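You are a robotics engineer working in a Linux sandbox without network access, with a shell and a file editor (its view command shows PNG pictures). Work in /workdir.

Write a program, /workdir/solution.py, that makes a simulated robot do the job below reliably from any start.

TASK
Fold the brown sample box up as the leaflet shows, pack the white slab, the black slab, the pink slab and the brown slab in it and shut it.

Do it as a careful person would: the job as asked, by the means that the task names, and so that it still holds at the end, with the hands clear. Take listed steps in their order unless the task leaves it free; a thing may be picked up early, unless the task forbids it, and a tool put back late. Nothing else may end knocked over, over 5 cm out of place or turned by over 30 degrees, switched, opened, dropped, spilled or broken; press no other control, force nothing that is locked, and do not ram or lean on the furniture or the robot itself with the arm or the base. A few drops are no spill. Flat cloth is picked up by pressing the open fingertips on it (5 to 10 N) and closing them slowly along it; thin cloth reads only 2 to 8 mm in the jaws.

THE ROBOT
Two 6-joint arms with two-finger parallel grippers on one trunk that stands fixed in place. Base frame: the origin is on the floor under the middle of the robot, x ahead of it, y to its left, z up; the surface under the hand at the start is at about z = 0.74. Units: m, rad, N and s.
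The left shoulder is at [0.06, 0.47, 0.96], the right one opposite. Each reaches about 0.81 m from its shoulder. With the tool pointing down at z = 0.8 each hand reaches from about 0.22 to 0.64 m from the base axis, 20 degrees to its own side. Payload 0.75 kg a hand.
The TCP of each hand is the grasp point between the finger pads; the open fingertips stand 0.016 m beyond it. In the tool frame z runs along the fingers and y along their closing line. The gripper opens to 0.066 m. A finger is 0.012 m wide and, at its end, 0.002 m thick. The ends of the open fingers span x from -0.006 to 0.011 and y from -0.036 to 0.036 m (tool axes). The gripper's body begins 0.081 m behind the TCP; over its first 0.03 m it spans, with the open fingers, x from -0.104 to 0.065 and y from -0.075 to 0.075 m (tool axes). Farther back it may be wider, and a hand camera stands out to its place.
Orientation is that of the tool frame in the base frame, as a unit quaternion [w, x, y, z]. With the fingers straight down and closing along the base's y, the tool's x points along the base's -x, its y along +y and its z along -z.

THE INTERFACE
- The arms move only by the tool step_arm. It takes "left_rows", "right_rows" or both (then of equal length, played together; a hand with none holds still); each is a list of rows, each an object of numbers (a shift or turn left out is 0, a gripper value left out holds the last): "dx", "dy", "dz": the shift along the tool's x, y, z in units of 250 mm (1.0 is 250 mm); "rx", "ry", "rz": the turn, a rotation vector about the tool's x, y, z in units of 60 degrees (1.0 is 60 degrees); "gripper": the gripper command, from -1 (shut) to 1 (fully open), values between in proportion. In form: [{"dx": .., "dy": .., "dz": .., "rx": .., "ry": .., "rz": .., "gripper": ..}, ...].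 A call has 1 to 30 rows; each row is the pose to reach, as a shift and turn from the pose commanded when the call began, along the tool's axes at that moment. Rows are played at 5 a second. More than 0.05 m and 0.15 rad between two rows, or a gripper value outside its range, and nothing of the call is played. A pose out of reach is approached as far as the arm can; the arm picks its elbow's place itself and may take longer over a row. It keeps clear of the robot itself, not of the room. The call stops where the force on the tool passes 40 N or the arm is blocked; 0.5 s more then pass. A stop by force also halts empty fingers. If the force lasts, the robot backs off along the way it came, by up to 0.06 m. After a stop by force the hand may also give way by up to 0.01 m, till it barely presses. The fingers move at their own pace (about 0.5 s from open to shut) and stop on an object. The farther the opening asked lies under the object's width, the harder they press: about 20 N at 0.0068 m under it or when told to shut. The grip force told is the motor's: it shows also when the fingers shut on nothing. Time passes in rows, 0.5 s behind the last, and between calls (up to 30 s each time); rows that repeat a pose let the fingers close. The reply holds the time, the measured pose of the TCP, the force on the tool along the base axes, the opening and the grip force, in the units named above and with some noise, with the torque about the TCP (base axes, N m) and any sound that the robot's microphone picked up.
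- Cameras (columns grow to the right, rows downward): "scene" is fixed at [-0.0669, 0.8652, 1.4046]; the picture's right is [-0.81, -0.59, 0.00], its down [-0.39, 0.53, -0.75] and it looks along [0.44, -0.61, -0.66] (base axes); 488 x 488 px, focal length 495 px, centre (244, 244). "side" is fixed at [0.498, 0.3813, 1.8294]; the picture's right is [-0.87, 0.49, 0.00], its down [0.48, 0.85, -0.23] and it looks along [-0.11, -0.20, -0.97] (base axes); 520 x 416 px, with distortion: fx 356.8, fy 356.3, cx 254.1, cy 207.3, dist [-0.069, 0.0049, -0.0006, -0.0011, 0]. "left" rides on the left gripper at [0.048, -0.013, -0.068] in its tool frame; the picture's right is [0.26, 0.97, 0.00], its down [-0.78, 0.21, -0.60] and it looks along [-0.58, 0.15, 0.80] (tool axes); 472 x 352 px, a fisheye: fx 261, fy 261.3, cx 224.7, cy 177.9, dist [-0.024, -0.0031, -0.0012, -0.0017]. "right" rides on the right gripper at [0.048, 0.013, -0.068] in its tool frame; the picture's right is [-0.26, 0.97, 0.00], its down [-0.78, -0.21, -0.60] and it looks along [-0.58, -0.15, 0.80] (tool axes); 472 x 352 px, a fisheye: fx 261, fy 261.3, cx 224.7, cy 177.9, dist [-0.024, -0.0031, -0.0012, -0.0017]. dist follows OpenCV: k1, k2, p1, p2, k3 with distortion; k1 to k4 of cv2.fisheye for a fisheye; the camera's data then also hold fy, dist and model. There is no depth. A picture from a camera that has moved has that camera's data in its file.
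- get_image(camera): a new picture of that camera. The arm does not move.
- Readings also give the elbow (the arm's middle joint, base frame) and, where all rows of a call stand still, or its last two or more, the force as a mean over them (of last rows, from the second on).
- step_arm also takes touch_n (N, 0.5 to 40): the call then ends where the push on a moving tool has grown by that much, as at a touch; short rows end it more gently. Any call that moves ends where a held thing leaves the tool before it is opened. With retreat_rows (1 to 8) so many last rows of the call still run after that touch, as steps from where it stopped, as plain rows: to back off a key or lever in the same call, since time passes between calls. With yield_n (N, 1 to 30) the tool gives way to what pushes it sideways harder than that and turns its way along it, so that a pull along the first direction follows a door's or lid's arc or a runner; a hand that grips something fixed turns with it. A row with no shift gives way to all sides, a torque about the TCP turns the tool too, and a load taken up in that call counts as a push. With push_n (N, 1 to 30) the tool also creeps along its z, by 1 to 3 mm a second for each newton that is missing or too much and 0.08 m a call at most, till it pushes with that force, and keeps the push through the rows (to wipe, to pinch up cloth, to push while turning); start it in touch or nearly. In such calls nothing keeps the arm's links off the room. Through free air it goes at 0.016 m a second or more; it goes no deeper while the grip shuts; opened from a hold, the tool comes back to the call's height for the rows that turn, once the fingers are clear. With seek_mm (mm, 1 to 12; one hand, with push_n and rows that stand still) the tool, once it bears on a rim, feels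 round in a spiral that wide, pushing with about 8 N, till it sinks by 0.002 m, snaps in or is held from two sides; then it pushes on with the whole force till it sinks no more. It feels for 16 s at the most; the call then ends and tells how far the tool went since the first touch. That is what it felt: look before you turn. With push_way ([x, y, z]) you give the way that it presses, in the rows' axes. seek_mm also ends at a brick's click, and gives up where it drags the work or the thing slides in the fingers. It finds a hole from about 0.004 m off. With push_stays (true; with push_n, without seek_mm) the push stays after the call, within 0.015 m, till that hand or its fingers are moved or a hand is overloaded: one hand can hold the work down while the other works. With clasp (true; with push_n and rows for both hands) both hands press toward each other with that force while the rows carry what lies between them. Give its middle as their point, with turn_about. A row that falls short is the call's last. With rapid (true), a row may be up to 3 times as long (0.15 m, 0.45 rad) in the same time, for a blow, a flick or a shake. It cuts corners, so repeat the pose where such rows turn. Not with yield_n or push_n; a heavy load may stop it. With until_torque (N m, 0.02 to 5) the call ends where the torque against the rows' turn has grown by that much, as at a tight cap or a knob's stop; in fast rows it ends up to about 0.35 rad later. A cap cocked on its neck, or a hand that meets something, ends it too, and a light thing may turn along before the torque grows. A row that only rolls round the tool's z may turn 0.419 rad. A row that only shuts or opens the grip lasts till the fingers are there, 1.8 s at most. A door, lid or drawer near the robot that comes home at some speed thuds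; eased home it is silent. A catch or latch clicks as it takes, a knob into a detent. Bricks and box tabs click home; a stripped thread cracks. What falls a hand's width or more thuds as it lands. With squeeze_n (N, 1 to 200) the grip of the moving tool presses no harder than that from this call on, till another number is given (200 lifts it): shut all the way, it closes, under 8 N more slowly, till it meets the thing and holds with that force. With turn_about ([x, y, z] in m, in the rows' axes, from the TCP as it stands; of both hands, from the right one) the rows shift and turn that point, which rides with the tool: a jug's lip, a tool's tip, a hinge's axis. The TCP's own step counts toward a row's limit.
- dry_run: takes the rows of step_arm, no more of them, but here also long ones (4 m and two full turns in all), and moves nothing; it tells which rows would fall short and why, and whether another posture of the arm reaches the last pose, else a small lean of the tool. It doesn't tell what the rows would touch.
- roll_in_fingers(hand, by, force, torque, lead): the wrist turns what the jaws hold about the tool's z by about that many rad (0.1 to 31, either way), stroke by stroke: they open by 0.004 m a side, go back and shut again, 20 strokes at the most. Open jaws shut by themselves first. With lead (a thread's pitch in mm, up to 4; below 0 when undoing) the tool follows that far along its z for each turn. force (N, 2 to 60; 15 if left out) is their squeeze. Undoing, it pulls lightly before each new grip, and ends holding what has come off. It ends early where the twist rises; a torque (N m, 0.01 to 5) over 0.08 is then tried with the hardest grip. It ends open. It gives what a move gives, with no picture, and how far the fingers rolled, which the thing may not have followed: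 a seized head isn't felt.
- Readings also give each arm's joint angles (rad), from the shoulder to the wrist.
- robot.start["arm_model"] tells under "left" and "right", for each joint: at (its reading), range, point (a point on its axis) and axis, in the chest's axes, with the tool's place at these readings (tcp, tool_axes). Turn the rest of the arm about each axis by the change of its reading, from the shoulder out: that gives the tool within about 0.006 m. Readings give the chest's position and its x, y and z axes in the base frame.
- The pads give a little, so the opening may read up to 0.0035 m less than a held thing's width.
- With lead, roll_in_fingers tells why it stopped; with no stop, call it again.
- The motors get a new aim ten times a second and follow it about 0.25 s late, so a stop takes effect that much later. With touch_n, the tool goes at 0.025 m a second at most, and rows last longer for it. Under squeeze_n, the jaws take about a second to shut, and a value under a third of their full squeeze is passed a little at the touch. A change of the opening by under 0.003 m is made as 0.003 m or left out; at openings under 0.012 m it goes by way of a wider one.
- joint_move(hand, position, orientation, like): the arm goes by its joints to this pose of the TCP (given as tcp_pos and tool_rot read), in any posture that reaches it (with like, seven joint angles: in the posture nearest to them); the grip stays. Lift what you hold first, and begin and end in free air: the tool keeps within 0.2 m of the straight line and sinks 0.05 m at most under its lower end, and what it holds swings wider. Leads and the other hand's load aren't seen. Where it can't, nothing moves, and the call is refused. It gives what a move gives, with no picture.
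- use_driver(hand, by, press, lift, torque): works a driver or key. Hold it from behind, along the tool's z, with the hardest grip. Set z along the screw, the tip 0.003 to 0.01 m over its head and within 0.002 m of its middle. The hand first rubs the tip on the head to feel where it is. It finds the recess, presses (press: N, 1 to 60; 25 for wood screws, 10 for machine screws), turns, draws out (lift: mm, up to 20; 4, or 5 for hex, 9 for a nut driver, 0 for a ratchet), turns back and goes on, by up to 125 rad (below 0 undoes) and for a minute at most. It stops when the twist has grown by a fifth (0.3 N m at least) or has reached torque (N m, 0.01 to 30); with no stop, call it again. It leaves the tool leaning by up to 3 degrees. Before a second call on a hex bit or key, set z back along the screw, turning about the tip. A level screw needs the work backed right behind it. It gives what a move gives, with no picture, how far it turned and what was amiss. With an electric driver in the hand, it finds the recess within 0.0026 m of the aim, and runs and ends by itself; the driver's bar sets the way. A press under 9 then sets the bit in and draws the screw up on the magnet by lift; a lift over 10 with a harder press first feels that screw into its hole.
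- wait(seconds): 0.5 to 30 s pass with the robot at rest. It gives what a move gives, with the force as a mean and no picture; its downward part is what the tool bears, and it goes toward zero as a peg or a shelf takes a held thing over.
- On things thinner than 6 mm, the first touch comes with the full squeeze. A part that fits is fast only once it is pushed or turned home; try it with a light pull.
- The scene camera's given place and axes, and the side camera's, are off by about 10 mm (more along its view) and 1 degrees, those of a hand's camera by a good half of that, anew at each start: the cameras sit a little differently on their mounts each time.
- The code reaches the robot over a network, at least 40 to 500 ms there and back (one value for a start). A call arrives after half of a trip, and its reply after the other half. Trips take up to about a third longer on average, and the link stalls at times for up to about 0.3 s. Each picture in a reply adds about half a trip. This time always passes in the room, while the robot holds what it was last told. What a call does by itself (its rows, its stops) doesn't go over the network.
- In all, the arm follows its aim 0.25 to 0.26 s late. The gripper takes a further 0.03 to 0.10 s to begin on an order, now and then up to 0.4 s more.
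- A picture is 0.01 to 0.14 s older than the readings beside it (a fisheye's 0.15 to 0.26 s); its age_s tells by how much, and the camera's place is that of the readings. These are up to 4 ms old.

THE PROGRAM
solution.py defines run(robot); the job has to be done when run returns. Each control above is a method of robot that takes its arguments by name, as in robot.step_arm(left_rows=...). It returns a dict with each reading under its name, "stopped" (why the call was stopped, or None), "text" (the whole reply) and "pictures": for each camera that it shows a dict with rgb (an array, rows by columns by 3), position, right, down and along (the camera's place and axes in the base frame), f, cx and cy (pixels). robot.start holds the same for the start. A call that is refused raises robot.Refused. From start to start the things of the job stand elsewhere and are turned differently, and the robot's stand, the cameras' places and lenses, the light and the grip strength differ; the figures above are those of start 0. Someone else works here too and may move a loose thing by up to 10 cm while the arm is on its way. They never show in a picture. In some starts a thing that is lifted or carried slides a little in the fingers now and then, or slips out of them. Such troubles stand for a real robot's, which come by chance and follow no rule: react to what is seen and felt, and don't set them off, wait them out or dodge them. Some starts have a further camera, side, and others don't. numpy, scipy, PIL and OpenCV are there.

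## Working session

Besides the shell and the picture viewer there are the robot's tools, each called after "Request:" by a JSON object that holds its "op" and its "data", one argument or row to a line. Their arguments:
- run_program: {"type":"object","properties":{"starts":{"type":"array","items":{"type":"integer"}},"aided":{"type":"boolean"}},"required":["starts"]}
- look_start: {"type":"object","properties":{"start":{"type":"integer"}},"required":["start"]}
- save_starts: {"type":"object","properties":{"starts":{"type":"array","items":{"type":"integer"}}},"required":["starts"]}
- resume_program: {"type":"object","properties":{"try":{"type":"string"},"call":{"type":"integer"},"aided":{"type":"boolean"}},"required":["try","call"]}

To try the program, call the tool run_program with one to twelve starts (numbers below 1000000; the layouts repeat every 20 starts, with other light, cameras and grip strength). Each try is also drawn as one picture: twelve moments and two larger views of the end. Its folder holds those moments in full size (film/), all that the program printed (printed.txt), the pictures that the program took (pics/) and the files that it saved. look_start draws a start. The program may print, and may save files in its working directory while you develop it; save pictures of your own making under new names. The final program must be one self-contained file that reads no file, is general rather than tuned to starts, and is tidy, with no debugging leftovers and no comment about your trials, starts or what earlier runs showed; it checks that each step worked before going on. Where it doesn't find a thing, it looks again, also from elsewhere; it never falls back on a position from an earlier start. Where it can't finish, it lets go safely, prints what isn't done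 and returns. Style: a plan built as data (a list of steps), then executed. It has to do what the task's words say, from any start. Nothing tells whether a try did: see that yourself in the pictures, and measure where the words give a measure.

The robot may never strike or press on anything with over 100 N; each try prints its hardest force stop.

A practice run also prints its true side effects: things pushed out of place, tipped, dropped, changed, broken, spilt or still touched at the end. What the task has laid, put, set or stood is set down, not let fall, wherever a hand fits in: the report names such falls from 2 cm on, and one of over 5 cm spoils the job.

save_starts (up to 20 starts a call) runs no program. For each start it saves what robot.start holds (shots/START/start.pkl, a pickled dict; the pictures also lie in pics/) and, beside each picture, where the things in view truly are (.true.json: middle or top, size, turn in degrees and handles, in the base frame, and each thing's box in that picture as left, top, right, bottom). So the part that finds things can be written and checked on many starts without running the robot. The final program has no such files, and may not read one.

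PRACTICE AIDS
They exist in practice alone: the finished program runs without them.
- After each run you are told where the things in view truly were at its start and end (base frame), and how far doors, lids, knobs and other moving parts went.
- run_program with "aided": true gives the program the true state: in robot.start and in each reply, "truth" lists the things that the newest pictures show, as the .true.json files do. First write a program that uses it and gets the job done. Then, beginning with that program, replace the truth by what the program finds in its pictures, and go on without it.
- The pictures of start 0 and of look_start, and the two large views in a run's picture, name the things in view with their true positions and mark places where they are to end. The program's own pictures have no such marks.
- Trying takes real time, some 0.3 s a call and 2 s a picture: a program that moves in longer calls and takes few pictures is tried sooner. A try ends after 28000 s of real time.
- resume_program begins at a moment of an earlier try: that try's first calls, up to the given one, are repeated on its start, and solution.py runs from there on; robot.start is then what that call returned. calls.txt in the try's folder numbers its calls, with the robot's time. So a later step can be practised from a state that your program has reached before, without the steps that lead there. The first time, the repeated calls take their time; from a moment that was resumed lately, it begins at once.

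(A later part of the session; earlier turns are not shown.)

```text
truly, at the start (base frame, m): brown sample box middle [0.339, 0.214, 0.741], turned 31.0 degrees; white slab middle [0.448, -0.189, 0.759], turned -6.0 degrees; brown sample box inside top [0.338, 0.215, 0.743], turned 31.0 degrees; black slab middle [0.537, -0.202, 0.759], turned -11.0 degrees; pink slab middle [0.463, -0.085, 0.759], turned -9.0 degrees; brown slab middle [0.552, -0.098, 0.759], turned -4.0 degrees; sample job board middle [0.5, -0.144, 0.744], turned -8.0 degrees; brown sample box front wall middle [0.403, 0.11, 0.741], turned to -0.0 degrees (shut 90.0, open 0.0); brown sample box inner wall middle [0.433, 0.061, 0.741], turned to 0.0 degrees (shut 90.0, open 0.0); brown sample box left front ear middle [0.303, 0.049, 0.741], turned to -0.0 degrees (shut 90.0, open 0.0); brown sample box left side middle [0.239, 0.153, 0.741], turned to 0.0 degrees (shut 90.0, open 0.0); brown sample box wall top middle [0.418, 0.085, 0.741], turned to -0.0 degrees (shut 90.0, open 0.0); brown sample box right front ear middle [0.503, 0.17, 0.741], turned to -0.0 degrees (shut 90.0, open 0.0); brown sample box right side middle [0.439, 0.275, 0.741], turned to -0.0 degrees (shut 90.0, open 0.0); brown sample box back wall middle [0.276, 0.318, 0.741], turned to -0.0 degrees (shut 90.0, open 0.0); brown sample box left back ear middle [0.176, 0.257, 0.741], turned to 0.0 degrees (shut 90.0, open 0.0)
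truly, at the end (base frame, m): brown sample box middle [0.365, 0.246, 0.741], turned -1.0 degrees; white slab middle [0.401, 0.291, 0.753], turned -1.0 degrees; brown sample box inside top [0.365, 0.248, 0.743], turned -1.0 degrees; black slab middle [0.33, 0.29, 0.753], turned -1.0 degrees; pink slab middle [0.4, 0.21, 0.753], turned -1.0 degrees; brown slab middle [0.329, 0.212, 0.753], turned -1.0 degrees; brown sample box wall top middle [0.364, 0.153, 0.793], turned to 90.4 degrees (shut 90.0, open 0.0); brown sample box right lid wing middle [0.451, 0.25, 0.769], turned to 91.9 degrees (shut 90.0, open 0.0); brown sample box right side middle [0.457, 0.245, 0.767], turned to 89.6 degrees (shut 90.0, open 0.0); brown sample box right front ear middle [0.426, 0.152, 0.767], turned to 89.6 degrees (shut 90.0, open 0.0); brown sample box lid middle [0.365, 0.253, 0.789], turned to 94.4 degrees (shut 90.0, open 0.0); brown sample box inner wall middle [0.364, 0.157, 0.767], turned to 88.8 degrees (shut 90.0, open 0.0); brown sample box lid flap middle [0.364, 0.161, 0.765], turned to 85.4 degrees (shut 90.0, open 0.0); brown sample box front wall middle [0.364, 0.149, 0.767], turned to 89.4 degrees (shut 90.0, open 0.0); brown sample box right back ear middle [0.429, 0.339, 0.767], turned to 89.5 degrees (shut 90.0, open 0.0); brown sample box left front ear middle [0.302, 0.154, 0.767], turned to 89.6 degrees (shut 90.0, open 0.0)
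truly, parts that move: brown sample box front wall turns from 90 (shut) to 0 (open) degrees: -0 at the start, -0 to 100.3 on the way, 89.4 at the end; brown sample box inner wall turns from 90 (shut) to 0 (open) degrees: 0 at the start, 0 to 108.1 on the way, 88.8 at the end; brown sample box left front ear turns from 90 (shut) to 0 (open) degrees: -0 at the start, -1.3 to 158.2 on the way, 89.6 at the end; brown sample box left side turns from 90 (shut) to 0 (open) degrees: 0 at the start, 0 to 91.6 on the way, 89.6 at the end; brown sample box wall top turns from 90 (shut) to 0 (open) degrees: -0 at the start, -0 to 91.3 on the way, 90.4 at the end; brown sample box right front ear turns from 90 (shut) to 0 (open) degrees: -0 at the start, -1.3 to 161 on the way, 89.6 at the end; brown sample box right side turns from 90 (shut) to 0 (open) degrees: -0 at the start, -0 to 122.9 on the way, 89.6 at the end; brown sample box back wall turns from 90 (shut) to 0 (open) degrees: -0 at the start, -2.6 to 87.7 on the way, 87.7 at the end
DONE 860 calls 2023 s

start 38: the program ran to its end; ended at 1545 s after 871 calls; force stops 0; side effects: none; picture: runs/080_start38/film.png
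truly, at the start (base frame, m): brown sample box middle [0.454, 0.138, 0.741], turned 37.0 degrees; white slab middle [0.503, -0.168, 0.759], turned -53.0 degrees; brown sample box inside top [0.453, 0.14, 0.743], turned 37.0 degrees; black slab middle [0.555, -0.241, 0.759], turned -58.0 degrees; pink slab middle [0.589, -0.107, 0.759], turned -56.0 degrees; brown slab middle [0.641, -0.181, 0.759], turned -51.0 degrees; brown sample box left side middle [0.36, 0.067, 0.741], turned to 0.0 degrees (shut 90.0, open 0.0); brown sample box left back ear middle [0.287, 0.165, 0.741], turned to 0.0 degrees (shut 90.0, open 0.0); brown sample box back wall middle [0.38, 0.236, 0.741], turned to -0.0 degrees (shut 90.0, open 0.0); brown sample box left front ear middle [0.434, -0.03, 0.741], turned to -0.0 degrees (shut 90.0, open 0.0); brown sample box front wall middle [0.528, 0.041, 0.741], turned to -0.0 degrees (shut 90.0, open 0.0); brown sample box left lid wing middle [0.222, 0.267, 0.741], turned to 0.0 degrees (shut 90.0, open 0.0); brown sample box wall top middle [0.545, 0.018, 0.741], turned to -0.0 degrees (shut 90.0, open 0.0); brown sample box lid middle [0.309, 0.329, 0.741], turned to -0.0 degrees (shut 90.0, open 0.0); brown sample box right side middle [0.547, 0.209, 0.741], turned to -0.0 degrees (shut 90.0, open 0.0); brown sample box inner wall middle [0.562, -0.005, 0.741], turned to 0.0 degrees (shut 90.0, open 0.0)
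truly, at the end (base frame, m): brown sample box middle [0.37, 0.244, 0.741], turned 0.0 degrees; white slab middle [0.407, 0.288, 0.753], turned 0.0 degrees; black slab middle [0.333, 0.293, 0.753], turned -1.0 degrees; pink slab middle [0.405, 0.207, 0.753], turned 0.0 degrees; brown slab middle [0.334, 0.209, 0.753], turned 0.0 degrees; brown sample box wall top middle [0.37, 0.15, 0.793], turned to 89.7 degrees (shut 90.0, open 0.0); brown sample box right front ear middle [0.432, 0.15, 0.767], turned to 89.6 degrees (shut 90.0, open 0.0); brown sample box right lid wing middle [0.456, 0.248, 0.769], turned to 92.1 degrees (shut 90.0, open 0.0); brown sample box right side middle [0.462, 0.243, 0.767], turned to 89.6 degrees (shut 90.0, open 0.0); brown sample box lid middle [0.37, 0.251, 0.789], turned to 94.4 degrees (shut 90.0, open 0.0); brown sample box inner wall middle [0.37, 0.154, 0.767], turned to 89.5 degrees (shut 90.0, open 0.0); brown sample box lid flap middle [0.37, 0.158, 0.765], turned to 85.3 degrees (shut 90.0, open 0.0); brown sample box front wall middle [0.37, 0.147, 0.767], turned to 89.4 degrees (shut 90.0, open 0.0); brown sample box right back ear middle [0.434, 0.337, 0.767], turned to 89.6 degrees (shut 90.0, open 0.0); brown sample box left front ear middle [0.308, 0.15, 0.767], turned to 89.6 degrees (shut 90.0, open 0.0); brown sample box back wall middle [0.37, 0.341, 0.767], turned to 87.6 degrees (shut 90.0, open 0.0)
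truly, parts that move: brown sample box left side turns from 90 (shut) to 0 (open) degrees: 0 at the start, 0 to 91.6 on the way, 89.6 at the end; brown sample box left back ear turns from 90 (shut) to 0 (open) degrees: 0 at the start, -2.4 to 160.1 on the way, 89.6 at the end; brown sample box back wall turns from 90 (shut) to 0 (open) degrees: -0 at the start, -2.6 to 87.6 on the way, 87.6 at the end; brown sample box left front ear turns from 90 (shut) to 0 (open) degrees: -0 at the start, -1.3 to 158.7 on the way, 89.6 at the end; brown sample box front wall turns from 90 (shut) to 0 (open) degrees: -0 at the start, -0 to 96.8 on the way, 89.4 at the end; brown sample box left lid wing turns from 90 (shut) to 0 (open) degrees: 0 at the start, 0 to 172 on the way, 90 at the end; brown sample box wall top turns from 90 (shut) to 0 (open) degrees: -0 at the start, -0 to 97.1 on the way, 89.7 at the end; brown sample box lid turns from 90 (shut) to 0 (open) degrees: -0 at the start, -0.4 to 94.4 on the way, 94.4 at the end
Trouble at 'fetch the white slab': @622 w 5 (right hand): the held thing left the tool; the commanded pose is now the measured one
DONE 871 calls 1940 s

start 39: the program ran to its end; ended at 1552 s after 840 calls; force stops 0; side effects: none; picture: runs/080_start39/film.png
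truly, at the start (base frame, m): brown sample box middle [0.346, 0.166, 0.741], turned -5.0 degrees; white slab middle [0.495, -0.228, 0.759], turned 134.0 degrees; brown sample box inside top [0.346, 0.167, 0.743], turned -5.0 degrees; black slab middle [0.436, -0.16, 0.759], turned 129.0 degrees; pink slab middle [0.417, -0.297, 0.759], turned 131.0 degrees; brown slab middle [0.357, -0.23, 0.759], turned 136.0 degrees; brown sample box front wall middle [0.335, 0.044, 0.741], turned to -0.0 degrees (shut 90.0, open 0.0); brown sample box wall top middle [0.333, 0.015, 0.741], turned to -0.0 degrees (shut 90.0, open 0.0); brown sample box inner wall middle [0.33, -0.013, 0.741], turned to 0.0 degrees (shut 90.0, open 0.0); brown sample box right front ear middle [0.452, 0.034, 0.741], turned to -0.0 degrees (shut 90.0, open 0.0); brown sample box left front ear middle [0.219, 0.053, 0.741], turned to -0.0 degrees (shut 90.0, open 0.0); brown sample box right side middle [0.462, 0.156, 0.741], turned to 0.0 degrees (shut 90.0, open 0.0); sample job board middle [0.427, -0.228, 0.744], turned 132.0 degrees; brown sample box left side middle [0.229, 0.175, 0.741], turned to 0.0 degrees (shut 90.0, open 0.0); brown sample box back wall middle [0.356, 0.287, 0.741], turned to -0.0 degrees (shut 90.0, open 0.0); brown sample box right back ear middle [0.472, 0.277, 0.741], turned to 0.0 degrees (shut 90.0, open 0.0)
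truly, at the end (base frame, m): brown sample box middle [0.377, 0.243, 0.741], turned 0.0 degrees; white slab middle [0.414, 0.287, 0.753], turned -180.0 degrees; brown sample box inside top [0.377, 0.245, 0.743], turned 0.0 degrees; black slab middle [0.341, 0.289, 0.753], turned 179.0 degrees; pink slab middle [0.413, 0.208, 0.753], turned 180.0 degrees; brown slab middle [0.341, 0.207, 0.753], turned 180.0 degrees; brown sample box right lid wing middle [0.464, 0.248, 0.769], turned to 91.4 degrees (shut 90.0, open 0.0); brown sample box right side middle [0.469, 0.244, 0.767], turned to 89.6 degrees (shut 90.0, open 0.0); brown sample box right front ear middle [0.44, 0.15, 0.767], turned to 89.6 degrees (shut 90.0, open 0.0); brown sample box lid middle [0.377, 0.25, 0.789], turned to 94.4 degrees (shut 90.0, open 0.0); brown sample box wall top middle [0.377, 0.15, 0.793], turned to 89.9 degrees (shut 90.0, open 0.0); box leaflet middle [0.671, 0.149, 0.873], turned -91.0 degrees; brown sample box right back ear middle [0.44, 0.337, 0.767], turned to 89.5 degrees (shut 90.0, open 0.0); brown sample box inner wall middle [0.377, 0.154, 0.767], turned to 89.3 degrees (shut 90.0, open 0.0); brown sample box lid flap middle [0.377, 0.158, 0.765], turned to 85.3 degrees (shut 90.0, open 0.0); brown sample box front wall middle [0.377, 0.147, 0.767], turned to 89.4 degrees (shut 90.0, open 0.0)
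truly, parts that move: brown sample box front wall turns from 90 (shut) to 0 (open) degrees: -0 at the start, -0 to 100.4 on the way, 89.4 at the end; brown sample box wall top turns from 90 (shut) to 0 (open) degrees: -0 at the start, -0 to 97.2 on the way, 89.9 at the end; brown sample box inner wall turns from 90 (shut) to 0 (open) degrees: 0 at the start, 0 to 108.7 on the way, 89.3 at the end; brown sample box right front ear turns from 90 (shut) to 0 (open) degrees: -0 at the start, -3.2 to 158.6 on the way, 89.6 at the end; brown sample box left front ear turns from 90 (shut) to 0 (open) degrees: -0 at the start, -1.2 to 159.2 on the way, 89.6 at the end; brown sample box right side turns from 90 (shut) to 0 (open) degrees: 0 at the start, 0 to 124.9 on the way, 89.6 at the end; brown sample box left side turns from 90 (shut) to 0 (open) degrees: 0 at the start, 0 to 91.7 on the way, 89.6 at the end; brown sample box back wall turns from 90 (shut) to 0 (open) degrees: -0 at the start, -2.7 to 87.6 on the way, 87.6 at the end
Trouble at 'fold the near wing in': @489 ow 5 (left hand): the held thing left the tool; the commanded pose is now the measured one
Trouble at 'fetch the white slab': @602 w 9 (right hand): the held thing left the tool; the commanded pose is now the measured one
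DONE 840 calls 1923 s

start 20: the program ran to its end; ended at 1391 s after 824 calls; force stops 0; side effects: none; picture: runs/080_start20/film.png
truly, at the start (base frame, m): brown sample box middle [0.43, 0.306, 0.741], turned 2.0 degrees; white slab middle [0.488, -0.065, 0.759], turned -152.0 degrees; brown sample box inside top [0.43, 0.307, 0.743], turned 2.0 degrees; black slab middle [0.407, -0.104, 0.759], turned -157.0 degrees; pink slab middle [0.534, -0.159, 0.759], turned -155.0 degrees; brown slab middle [0.453, -0.199, 0.759], turned -150.0 degrees; brown sample box front wall middle [0.434, 0.183, 0.741], turned to -0.0 degrees (shut 90.0, open 0.0); brown sample box left front ear middle [0.317, 0.179, 0.741], turned to -0.0 degrees (shut 90.0, open 0.0); brown sample box wall top middle [0.435, 0.155, 0.741], turned to -0.0 degrees (shut 90.0, open 0.0); brown sample box inner wall middle [0.435, 0.126, 0.741], turned to 0.0 degrees (shut 90.0, open 0.0); brown sample box left side middle [0.313, 0.302, 0.741], turned to 0.0 degrees (shut 90.0, open 0.0); brown sample box right front ear middle [0.551, 0.187, 0.741], turned to -0.0 degrees (shut 90.0, open 0.0); brown sample box right side middle [0.547, 0.309, 0.741], turned to 0.0 degrees (shut 90.0, open 0.0); brown sample box back wall middle [0.426, 0.428, 0.741], turned to -0.0 degrees (shut 90.0, open 0.0); brown sample box left back ear middle [0.309, 0.424, 0.741], turned to 0.0 degrees (shut 90.0, open 0.0); sample job board middle [0.47, -0.131, 0.744], turned -154.0 degrees
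truly, at the end (base frame, m): brown sample box middle [0.377, 0.248, 0.741], turned 0.0 degrees; white slab middle [0.414, 0.293, 0.753], turned 179.0 degrees; black slab middle [0.34, 0.295, 0.753], turned 179.0 degrees; pink slab middle [0.412, 0.211, 0.753], turned 179.0 degrees; brown slab middle [0.34, 0.214, 0.753], turned 179.0 degrees; brown sample box wall top middle [0.376, 0.154, 0.793], turned to 89.0 degrees (shut 90.0, open 0.0); brown sample box right lid wing middle [0.463, 0.251, 0.769], turned to 91.2 degrees (shut 90.0, open 0.0); brown sample box right side middle [0.468, 0.247, 0.767], turned to 89.6 degrees (shut 90.0, open 0.0); brown sample box right front ear middle [0.438, 0.154, 0.767], turned to 89.6 degrees (shut 90.0, open 0.0); brown sample box lid middle [0.377, 0.255, 0.789], turned to 94.4 degrees (shut 90.0, open 0.0); brown sample box inner wall middle [0.376, 0.158, 0.768], turned to 90.2 degrees (shut 90.0, open 0.0); brown sample box lid flap middle [0.376, 0.162, 0.765], turned to 85.3 degrees (shut 90.0, open 0.0); brown sample box front wall middle [0.376, 0.151, 0.767], turned to 89.4 degrees (shut 90.0, open 0.0); brown sample box right back ear middle [0.44, 0.34, 0.767], turned to 89.6 degrees (shut 90.0, open 0.0); brown sample box left front ear middle [0.313, 0.155, 0.767], turned to 89.6 degrees (shut 90.0, open 0.0); brown sample box back wall middle [0.377, 0.345, 0.767], turned to 87.6 degrees (shut 90.0, open 0.0)
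truly, parts that move: brown sample box front wall turns from 90 (shut) to 0 (open) degrees: -0 at the start, -0 to 100.1 on the way, 89.4 at the end; brown sample box left front ear turns from 90 (shut) to 0 (open) degrees: -0 at the start, -2.4 to 159 on the way, 89.6 at the end; brown sample box wall top turns from 90 (shut) to 0 (open) degrees: -0 at the start, -0 to 97.4 on the way, 89 at the end; brown sample box inner wall turns from 90 (shut) to 0 (open) degrees: 0 at the start, 0 to 107.4 on the way, 90.2 at the end; brown sample box left side turns from 90 (shut) to 0 (open) degrees: 0 at the start, 0 to 99.9 on the way, 89.6 at the end; brown sample box right front ear turns from 90 (shut) to 0 (open) degrees: -0 at the start, -3 to 160.5 on the way, 89.6 at the end; brown sample box right side turns from 90 (shut) to 0 (open) degrees: 0 at the start, 0 to 124.5 on the way, 89.6 at the end; brown sample box back wall turns from 90 (shut) to 0 (open) degrees: -0 at the start, -2.6 to 87.6 on the way, 87.6 at the end
DONE 824 calls 1795 s
```

```bash
cd /workdir; ls runs | tail -20; wc -l src/*.py
```

```text
078_start10
078_start14
078_start15
078_start16
078_start5
078_start6
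079_start5
079_start6
080_start20
080_start21
080_start23
080_start25
080_start28
080_start29
080_start30
080_start32
080_start34
080_start35
080_start38
080_start39
   138 src/a_kin.py
    12 src/b.py
   257 src/b_motion.py
   180 src/c_box.py
   357 src/d_vision.py
   136 src/dev.py
     9 src/ed.py
   401 src/f_scripts.py
   117 src/g_work.py
   287 src/h_job.py
    86 src/i_plan.py
    15 src/lib.py
    25 src/t_all.py
    16 src/t_bench.py
     7 src/t_benchs.py
    27 src/t_bundle.py
    45 src/t_bundle2.py
    42 src/t_cal.py
    16 src/t_cmd.py
    12 src/t_col.py
     9 src/t_dry.py
    15 src/t_edge.py
    11 src/t_eff.py
     6 src/t_first.py
    18 src/t_job.py
    24 src/t_joint.py
    12 src/t_joint2.py
    10 src/t_joint3.py
     8 src/t_jump.py
     6 src/t_lay.py
    15 src/t_lifts.py
    36 src/t_look.py
    17 src/t_over.py
     5 src/t_p2.py
    20 src/t_pick.py
    15 src/t_place.py
    12 src/t_place2.py
     8 src/t_see.py
    10 src/t_see2.py
    12 src/t_see3.py
    11 src/t_shut.py
    15 src/t_sl2.py
    18 src/t_slab.py
    18 src/t_stand.py
    25 src/t_sur.py
     1 src/x_exp.py
    50 src/x_run.py
    12 src/x_seq.py
  2604 total
```

```bash
cd /workdir/src; cat h_job.py
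```

```text
# ---------------------------------------------------------------- the job

HEADINGS = np.radians([-45, 45, 135])
# How the hand may lean on a slab, in the box and outside it; and how high each hand carries a slab's foot.
BED_LEANS = [(lean, 0) for lean in (0, 8, -8, 20, -20)]
LEANS = [(lean * a, roll * b) for leans in ((10, 20, 31), (42,)) for roll in (0, 7, 12) for lean in leans
         for a in (1, -1) for b in (1, -1)[:1 + roll]]
CLEAR = {"left": 0.809, "right": 0.783}


class Job(Worker):
    """Finds the things, does the steps, and sees how they came out."""

    def __init__(self, robot):
        super().__init__(robot)
        self.moved, self.packed, self.tries = False, set(), Counter()

    # ------------------------------------------------------------ finding the box

    def find_blank(self):
        """Finds the flat blank, and on it the errors of the left arm and of the cameras."""
        world = self.world
        self.go("right", [HIGH["right"]])
        for _ in range(3):
            scene = self.picture("scene")
            world.search([scene], np.array([0.39, 0.24, 0.1]), 0.2, 0.8, 0.01, 0.06)
            world.fit([scene], {"box": (world.x["box"], (0.05, 0.05, 0.1)), "scene": (0, LENS_SPREAD)}, (6, 4, 3, 2))
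            views = []
            for X, Y, Z, heading, lean in ((0, 0, .16, 0, (0, 0)), (0, -.08, .10, -1.2, (.35, 0)),
                                           (-.04, .08, .10, -1.9, (-.3, .2)), (0, .2, .10, -.6, (-.3, -.3)),
                                           (.02, 0, .09, .6, (0, -.4)), (-.06, -.03, .09, -.3, (.2, .3))):
                p, R = world.box.point(X, Y, Z), rot(flat(lean)) @ Rz(heading) @ DOWN
                p[0] = np.clip(p[0], 0.29, 0.46)
                self.go("left", [Pose(p + k * (HIGH["left"].p - p), R, OPEN) for k in (0, 0.2, 0.4, 0.7)])
                views.append(self.picture("left"))
            world.learn_mount(views)
            world.search(views[:3], world.x["box"], 0.05, 0.15, 0.005, 0.03)
            fit = world.fit(views, {"box": (world.x["box"].copy(), (0.05, 0.05, 0.1)), "left": (0, ARM_SPREAD)},
                            (24, 16, 12, 8, 5, 3, 2))
            if fit.share > 0.8:
                world.fit([scene], {"box": (world.x["box"].copy(), 1e-5), "scene": (0, LENS_SPREAD)}, (10, 6, 4, 3, 2))
                return fit
            world.x.update(left=np.zeros(11), scene=np.zeros(6))
            self.go("left", [HIGH["left"]])
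        raise Lost("the flat box is not to be seen")

    def find_box(self, guesses):
        """From high up, finds roughly where the box stands; returns the guesses of its shape, moved there."""
        world = self.world
        self.doubts = [guess.changed(place=guess.place + (x, y, 0))
                       for guess in guesses[:2] for x, y in product((-0.05, 0.05), repeat=2)] + guesses
        self.go("left", [HIGH["left"]])
        views, middle, found = [self.picture("scene"), self.picture("left")], np.mean([g.place for g in guesses], 0), []
        for guess in guesses[:2]:
            world.box = guess
            found.append((world.search(views, middle, 0.18, 0.8, 0.01, 0.06), world.x["box"]))
        return [guess.changed(place=max(found, key=lambda f: f[0])[1]) for guess in guesses]

    def survey(self, guesses, loose=(), sure=True):
        """Looks at the box from all round and fits its place and shape."""
        middle = np.mean([guesses[0].own(guesses[0].on(name, np.mean(PANELS[name][3], 0)))[1]
                          for name in loose or ["base"]])
        for least in (0.82, 0.75, 0.6):
            self.doubts = guesses = guesses if sure else self.find_box(guesses)
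            self.world.box = guesses[0]
            target = guesses[0].point(0, np.clip(0.8 * middle, -0.04, 0.2), 0.02 + 0.05 * (middle > 0.15))
            views = [self.view_of("left", target, heading) for heading in HEADINGS]
            if self.world.settle(views, guesses, loose).share > least:
                self.doubts = []
                return views
            sure = False
        raise Lost("the box is not to be seen")

    def look_closely(self):
        """From just before a script begins: whether the box is still there."""
        world, box = self.world, self.world.box
        fit = world.fit([self.picture("left")], {"box": (box.place, (0.002, 0.002, 0.01))}, (8, 5, 3, 2))
        there = fit.share > 0.55 and math.dist(box.place[:2], world.x["box"][:2]) < 0.008
        if not there:
            world.box = box
        return there

    # ------------------------------------------------------------ folding

    def fold(self, scripts, loose, leave, sprung_back=()):
        """Carries out, with the left hand, the one of the scripts that suits it, and looks at the outcome.
        `sprung_back` holds the angles that the creases go to where the fold does not hold."""
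        scripts = [partial(script, s=s, place=leave) for script in scripts for s in (1, -1)]
        was = self.world.box
        index, q = self.choose("left", [script(was)[0] for script in scripts])
        first = scripts[index](was)[0][0].path[0]
        try:
            self.reach("left", first, q)
            if not self.look_closely() and not self.moved:
                raise Failed("the box is not where it was")
        except Failed:
            self.survey([was], sure=False)
            self.moved = math.dist(was.place[:2], self.world.x["box"][:2]) < 0.005
            raise
        self.moved, was = False, self.world.box
        moves, after = scripts[index](was)
        undone = [was.changed(sprung_back)] * bool(sprung_back) + [was]
        try:
            self.play("left", moves)
        except Failed:
            self.survey([undone[0], after] + undone[1:], loose, sure=False)
            raise
        self.survey([after] + [shape.changed(place=after.place) for shape in undone], loose)

    def slide(self, place):
        sides = [partial(drag_by_side, sx=sx) for sx in (1, -1) if self.world.box.angles[named("side", sx)] > 60]
        self.fold(sides or [drag_blank], (), place)

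    def put_in_place(self, place):
        """Slides the box to where a step needs it, if it stands far from there."""
        off = self.world.x["box"] - place
        if math.hypot(*off[:2]) > 0.022 or abs(off[2]) > 0.12:
            self.slide(place)

    def effort(self, sx):
        """How awkward it is to lift and bend this side where the box stands."""
        lifted = self.world.box.changed({named("side", sx): 22})
        lifts = [lift_side(lifted, s, None, sx)[0] for s in (1, -1)]
        folds = [raise_side(lifted, s, None, sx, lean)[0] for s in (1, -1) for lean in (0, 15, -15)]
        return max(self.arms["left"].easiest(lifts)[0], self.arms["left"].easiest(folds)[0])

    def lift(self, step, leave, sx):
        for _ in range(3):
            if self.effort(sx) < 3:
                break
            self.put_in_place(step.place)
        deeper = (0.0, 0.0015, -0.001)[(self.tries[step.title] - 1) % 3]
        self.fold([partial(lift_side, sx=sx, deeper=deeper)], [named("side", sx)], leave)

    def stand_up(self, step, leave, sx, script):
        try:
            self.fold([partial(script, sx=sx, lean=lean) for lean in (0, 15, -15)], [named("side", sx)], leave)
        except NoRoom:
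            self.slide(step.place)
            raise

    def bend(self, step, leave, scripts, loose, sprung_back=()):
        self.put_in_place(step.place)
        try:
            self.fold(scripts, loose, leave, sprung_back=sprung_back)
        except NoRoom:
            self.slide(step.place)
            raise

    def lock(self, step, leave):
        self.body.clicks = 0
        self.bend(step, leave, [fold_inner_wall], ["front", "rim", "inner"], {"front": 48, "rim": 43, "inner": 20})
        if self.body.clicks or self.world.box.angles["front"] > 75:
            self.world.box = self.world.box.changed(LOCKED)

    def is_curled(self):
        return sum(front_angles(self.world.box)[1:]) > 20

    def has_clicked(self):
        return self.body.clicks > 0 or self.tries["click the tabs in"] > 1

    def is_bent(self, **least):
        return all(self.world.box.angles[name] > angle for name, angle in least.items())

    # ------------------------------------------------------------ packing

    def find_slabs(self, step, leave):
        """Finds the slabs on their board, and on them the errors of the right arm and its camera."""
        world, views = self.world, []
        self.go("left", [HIGH["left"]])
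        world.x["right"] = np.zeros(11)
        for x, y, heading in ((0.31, -0.10, 0.9), (0.33, -0.10, 0.0), (0.36, -0.23, -0.2)):
            self.go("right", [Pose(np.array([x, y, 1.0]), Rz(heading) @ DOWN, OPEN)])
            views.append(self.picture("right"))
        world.learn_mount(views)
        found = {name: max((world.spot_slab([view], name, lying((0.47, -0.15), BOARD), 0.25) for view in views),
                           key=lambda spot: spot[0])[1] for name in SLABS}
        middle = np.median(list(found.values()), 0)
        for heading, lean in ((0.9, -0.25), (-0.6, -0.1), (0.2, -0.45)):
            R = Rz(heading) @ Ry(lean) @ DOWN
            p = flat(middle, BOARD) - 0.17 * R @ unit([-0.25, 0, 1])
            self.go("right", [Pose(p + k * (HIGH["right"].p - p), R, OPEN) for k in (0, 0.2, 0.4, 0.6)])
            views.append(self.picture("right"))
        world.learn_mount(views)
        world.x.update(found)
        priors = {name: (place.copy(), (0.05, 0.05, 0.0005, 0.3, 0.001, 0.001)) for name, place in found.items()}
        fit = world.fit(views[1:], dict(priors, right=(0, ARM_SPREAD)), (24, 16, 12, 8, 5, 3, 2))
        if fit.share < 0.6:
            for name in SLABS:
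                del world.x[name]
            raise Failed("the slabs are not clearly seen")
        return fit

    def knows_slabs(self):
        return all(name in self.world.x for name in SLABS)

    def see_slab(self, hand, name):
        """From just above: sees that the slab is near where it should be; returns how far it lies from there."""
        world, views, old = self.world, [self.picture(hand)], self.world.x[name]
        score, place = world.spot_slab(views, name, old, 0.025) if is_level(old) else (1, old)
        world.x[name] = np.r_[place[:4], old[4:]]
        fit = world.fit(views, {name: (world.x[name].copy(), (0.02, 0.02, 0.003, 0.2, 0.001, 0.001))})
        if score < 0.15 or fit.share < 0.5:
            world.x[name] = old
            raise Failed("the %s slab is not where it should be" % name)
        return math.dist(old[:2], world.x[name][:2])

    def seek_slab(self, name, places):
        """Looks for a slab round each of the places in turn, from higher up and from three sides."""
        for place in places:
            hand, other = HANDS if place[1] > 0.03 else HANDS[::-1]
            self.go(other, [HIGH[other]])
            views = [self.view_of(hand, flat(place, TABLE), heading + 0.7 * SIGNS[hand][0], 0.17)
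                     for heading in (-0.9, 0.0, 0.9)]
            if self.world.locate_slab(views, name, place):
                return
        raise Lost("the %s slab is not to be seen" % name)

    def carry_slab(self, hand, name, goal, leans):
        """Takes a slab to the goal, and sees that it lies there."""
        world, arm, origin = self.world, self.arms[hand], self.world.x[name]
        if not is_level(origin):
            leans = sorted(leans, key=lambda lean: max(across_slab(end, 1, *lean).R[2, 2] for end in (origin, goal)))
        grips = [(goal + (0, 0, 0, half, 0, 0), dict(clear=CLEAR[hand], s=s, lean=lean, roll=roll))
                 for lean, roll in leans for s in (1, -1) for half in (0, math.pi)]
        index, q = self.choose(hand, (take_slab(origin, **way) + set_slab(end, **way) for end, way in grips), 1.2)
        end, way = grips[index]
        try:
            self.reach(hand, take_slab(origin, **way)[0].path[0], q)
            if self.see_slab(hand, name) > 0.015:
                return self.carry_slab(hand, name, goal, leans)
            origin = world.x[name]
            try:
                for move in take_slab(origin, **way) + set_slab(end, **way):
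                    self.body.play(hand, move)
            except Failed:
                if SLAB_HELD[0] < arm.gap < SLAB_HELD[1]:
                    self.play(hand, [Move([raised(arm.aim, 0.02)])] + set_slab(origin, **way))
                else:
                    self.let_go(hand)
                raise
            world.x[name] = end
            self.see_slab(hand, name)
        except Failed:
            self.seek_slab(name, [arm.aim.p, origin, goal])
            raise

    def fetch(self, step, leave, name):
        """Sets the slab down level in front of the box: with the right hand, unless it is already on the left."""
        self.go("right", [HIGH["right"]])
        self.survey([self.world.box])
        hand, other = HANDS if self.world.x[name][1] > 0.03 else HANDS[::-1]
        if hand == "right":
            self.put_in_place(step.place)
        self.go(other, [HIGH[other]])
        self.carry_slab(hand, name, RELAY, LEANS)

    def is_fetched(self, name):
        place = self.world.x[name]
        return is_level(place) and place[0] > 0.28 and place[1] > 0.03

    def pack(self, step, leave, name):
        self.go("right", [HIGH["right"]])
        self.survey([self.world.box])
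        box = self.world.box
        self.carry_slab("left", name, lying(box.point(*SLABS[name].bed), TABLE + CARD, box.place[2]), BED_LEANS)
        if math.dist(box.own(self.world.x[name]), SLABS[name].bed) < 0.015:
            self.packed.add(name)

    def is_packed(self, name):
        return name in self.packed

    # ------------------------------------------------------------ shutting

    def shut(self, step, leave):
        self.survey([self.world.box], ["back", "lid", "flap"])
        self.bend(step, leave, [shut_lid], ["back", "lid"], {"back": 48, "lid": 52, "flap": 22})

    def is_shut(self, least=160):
        back, lid = (self.world.box.angles[name] for name in ("back", "lid"))
        return back > 75 and back + lid > least

    def can_shut(self):
        """Whether the wings will pass over the back ears, and the flap is folded enough to be tucked in."""
        return self.is_shut() or self.world.box.angles["lid"] < 40 and self.is_bent(flap=50)
```

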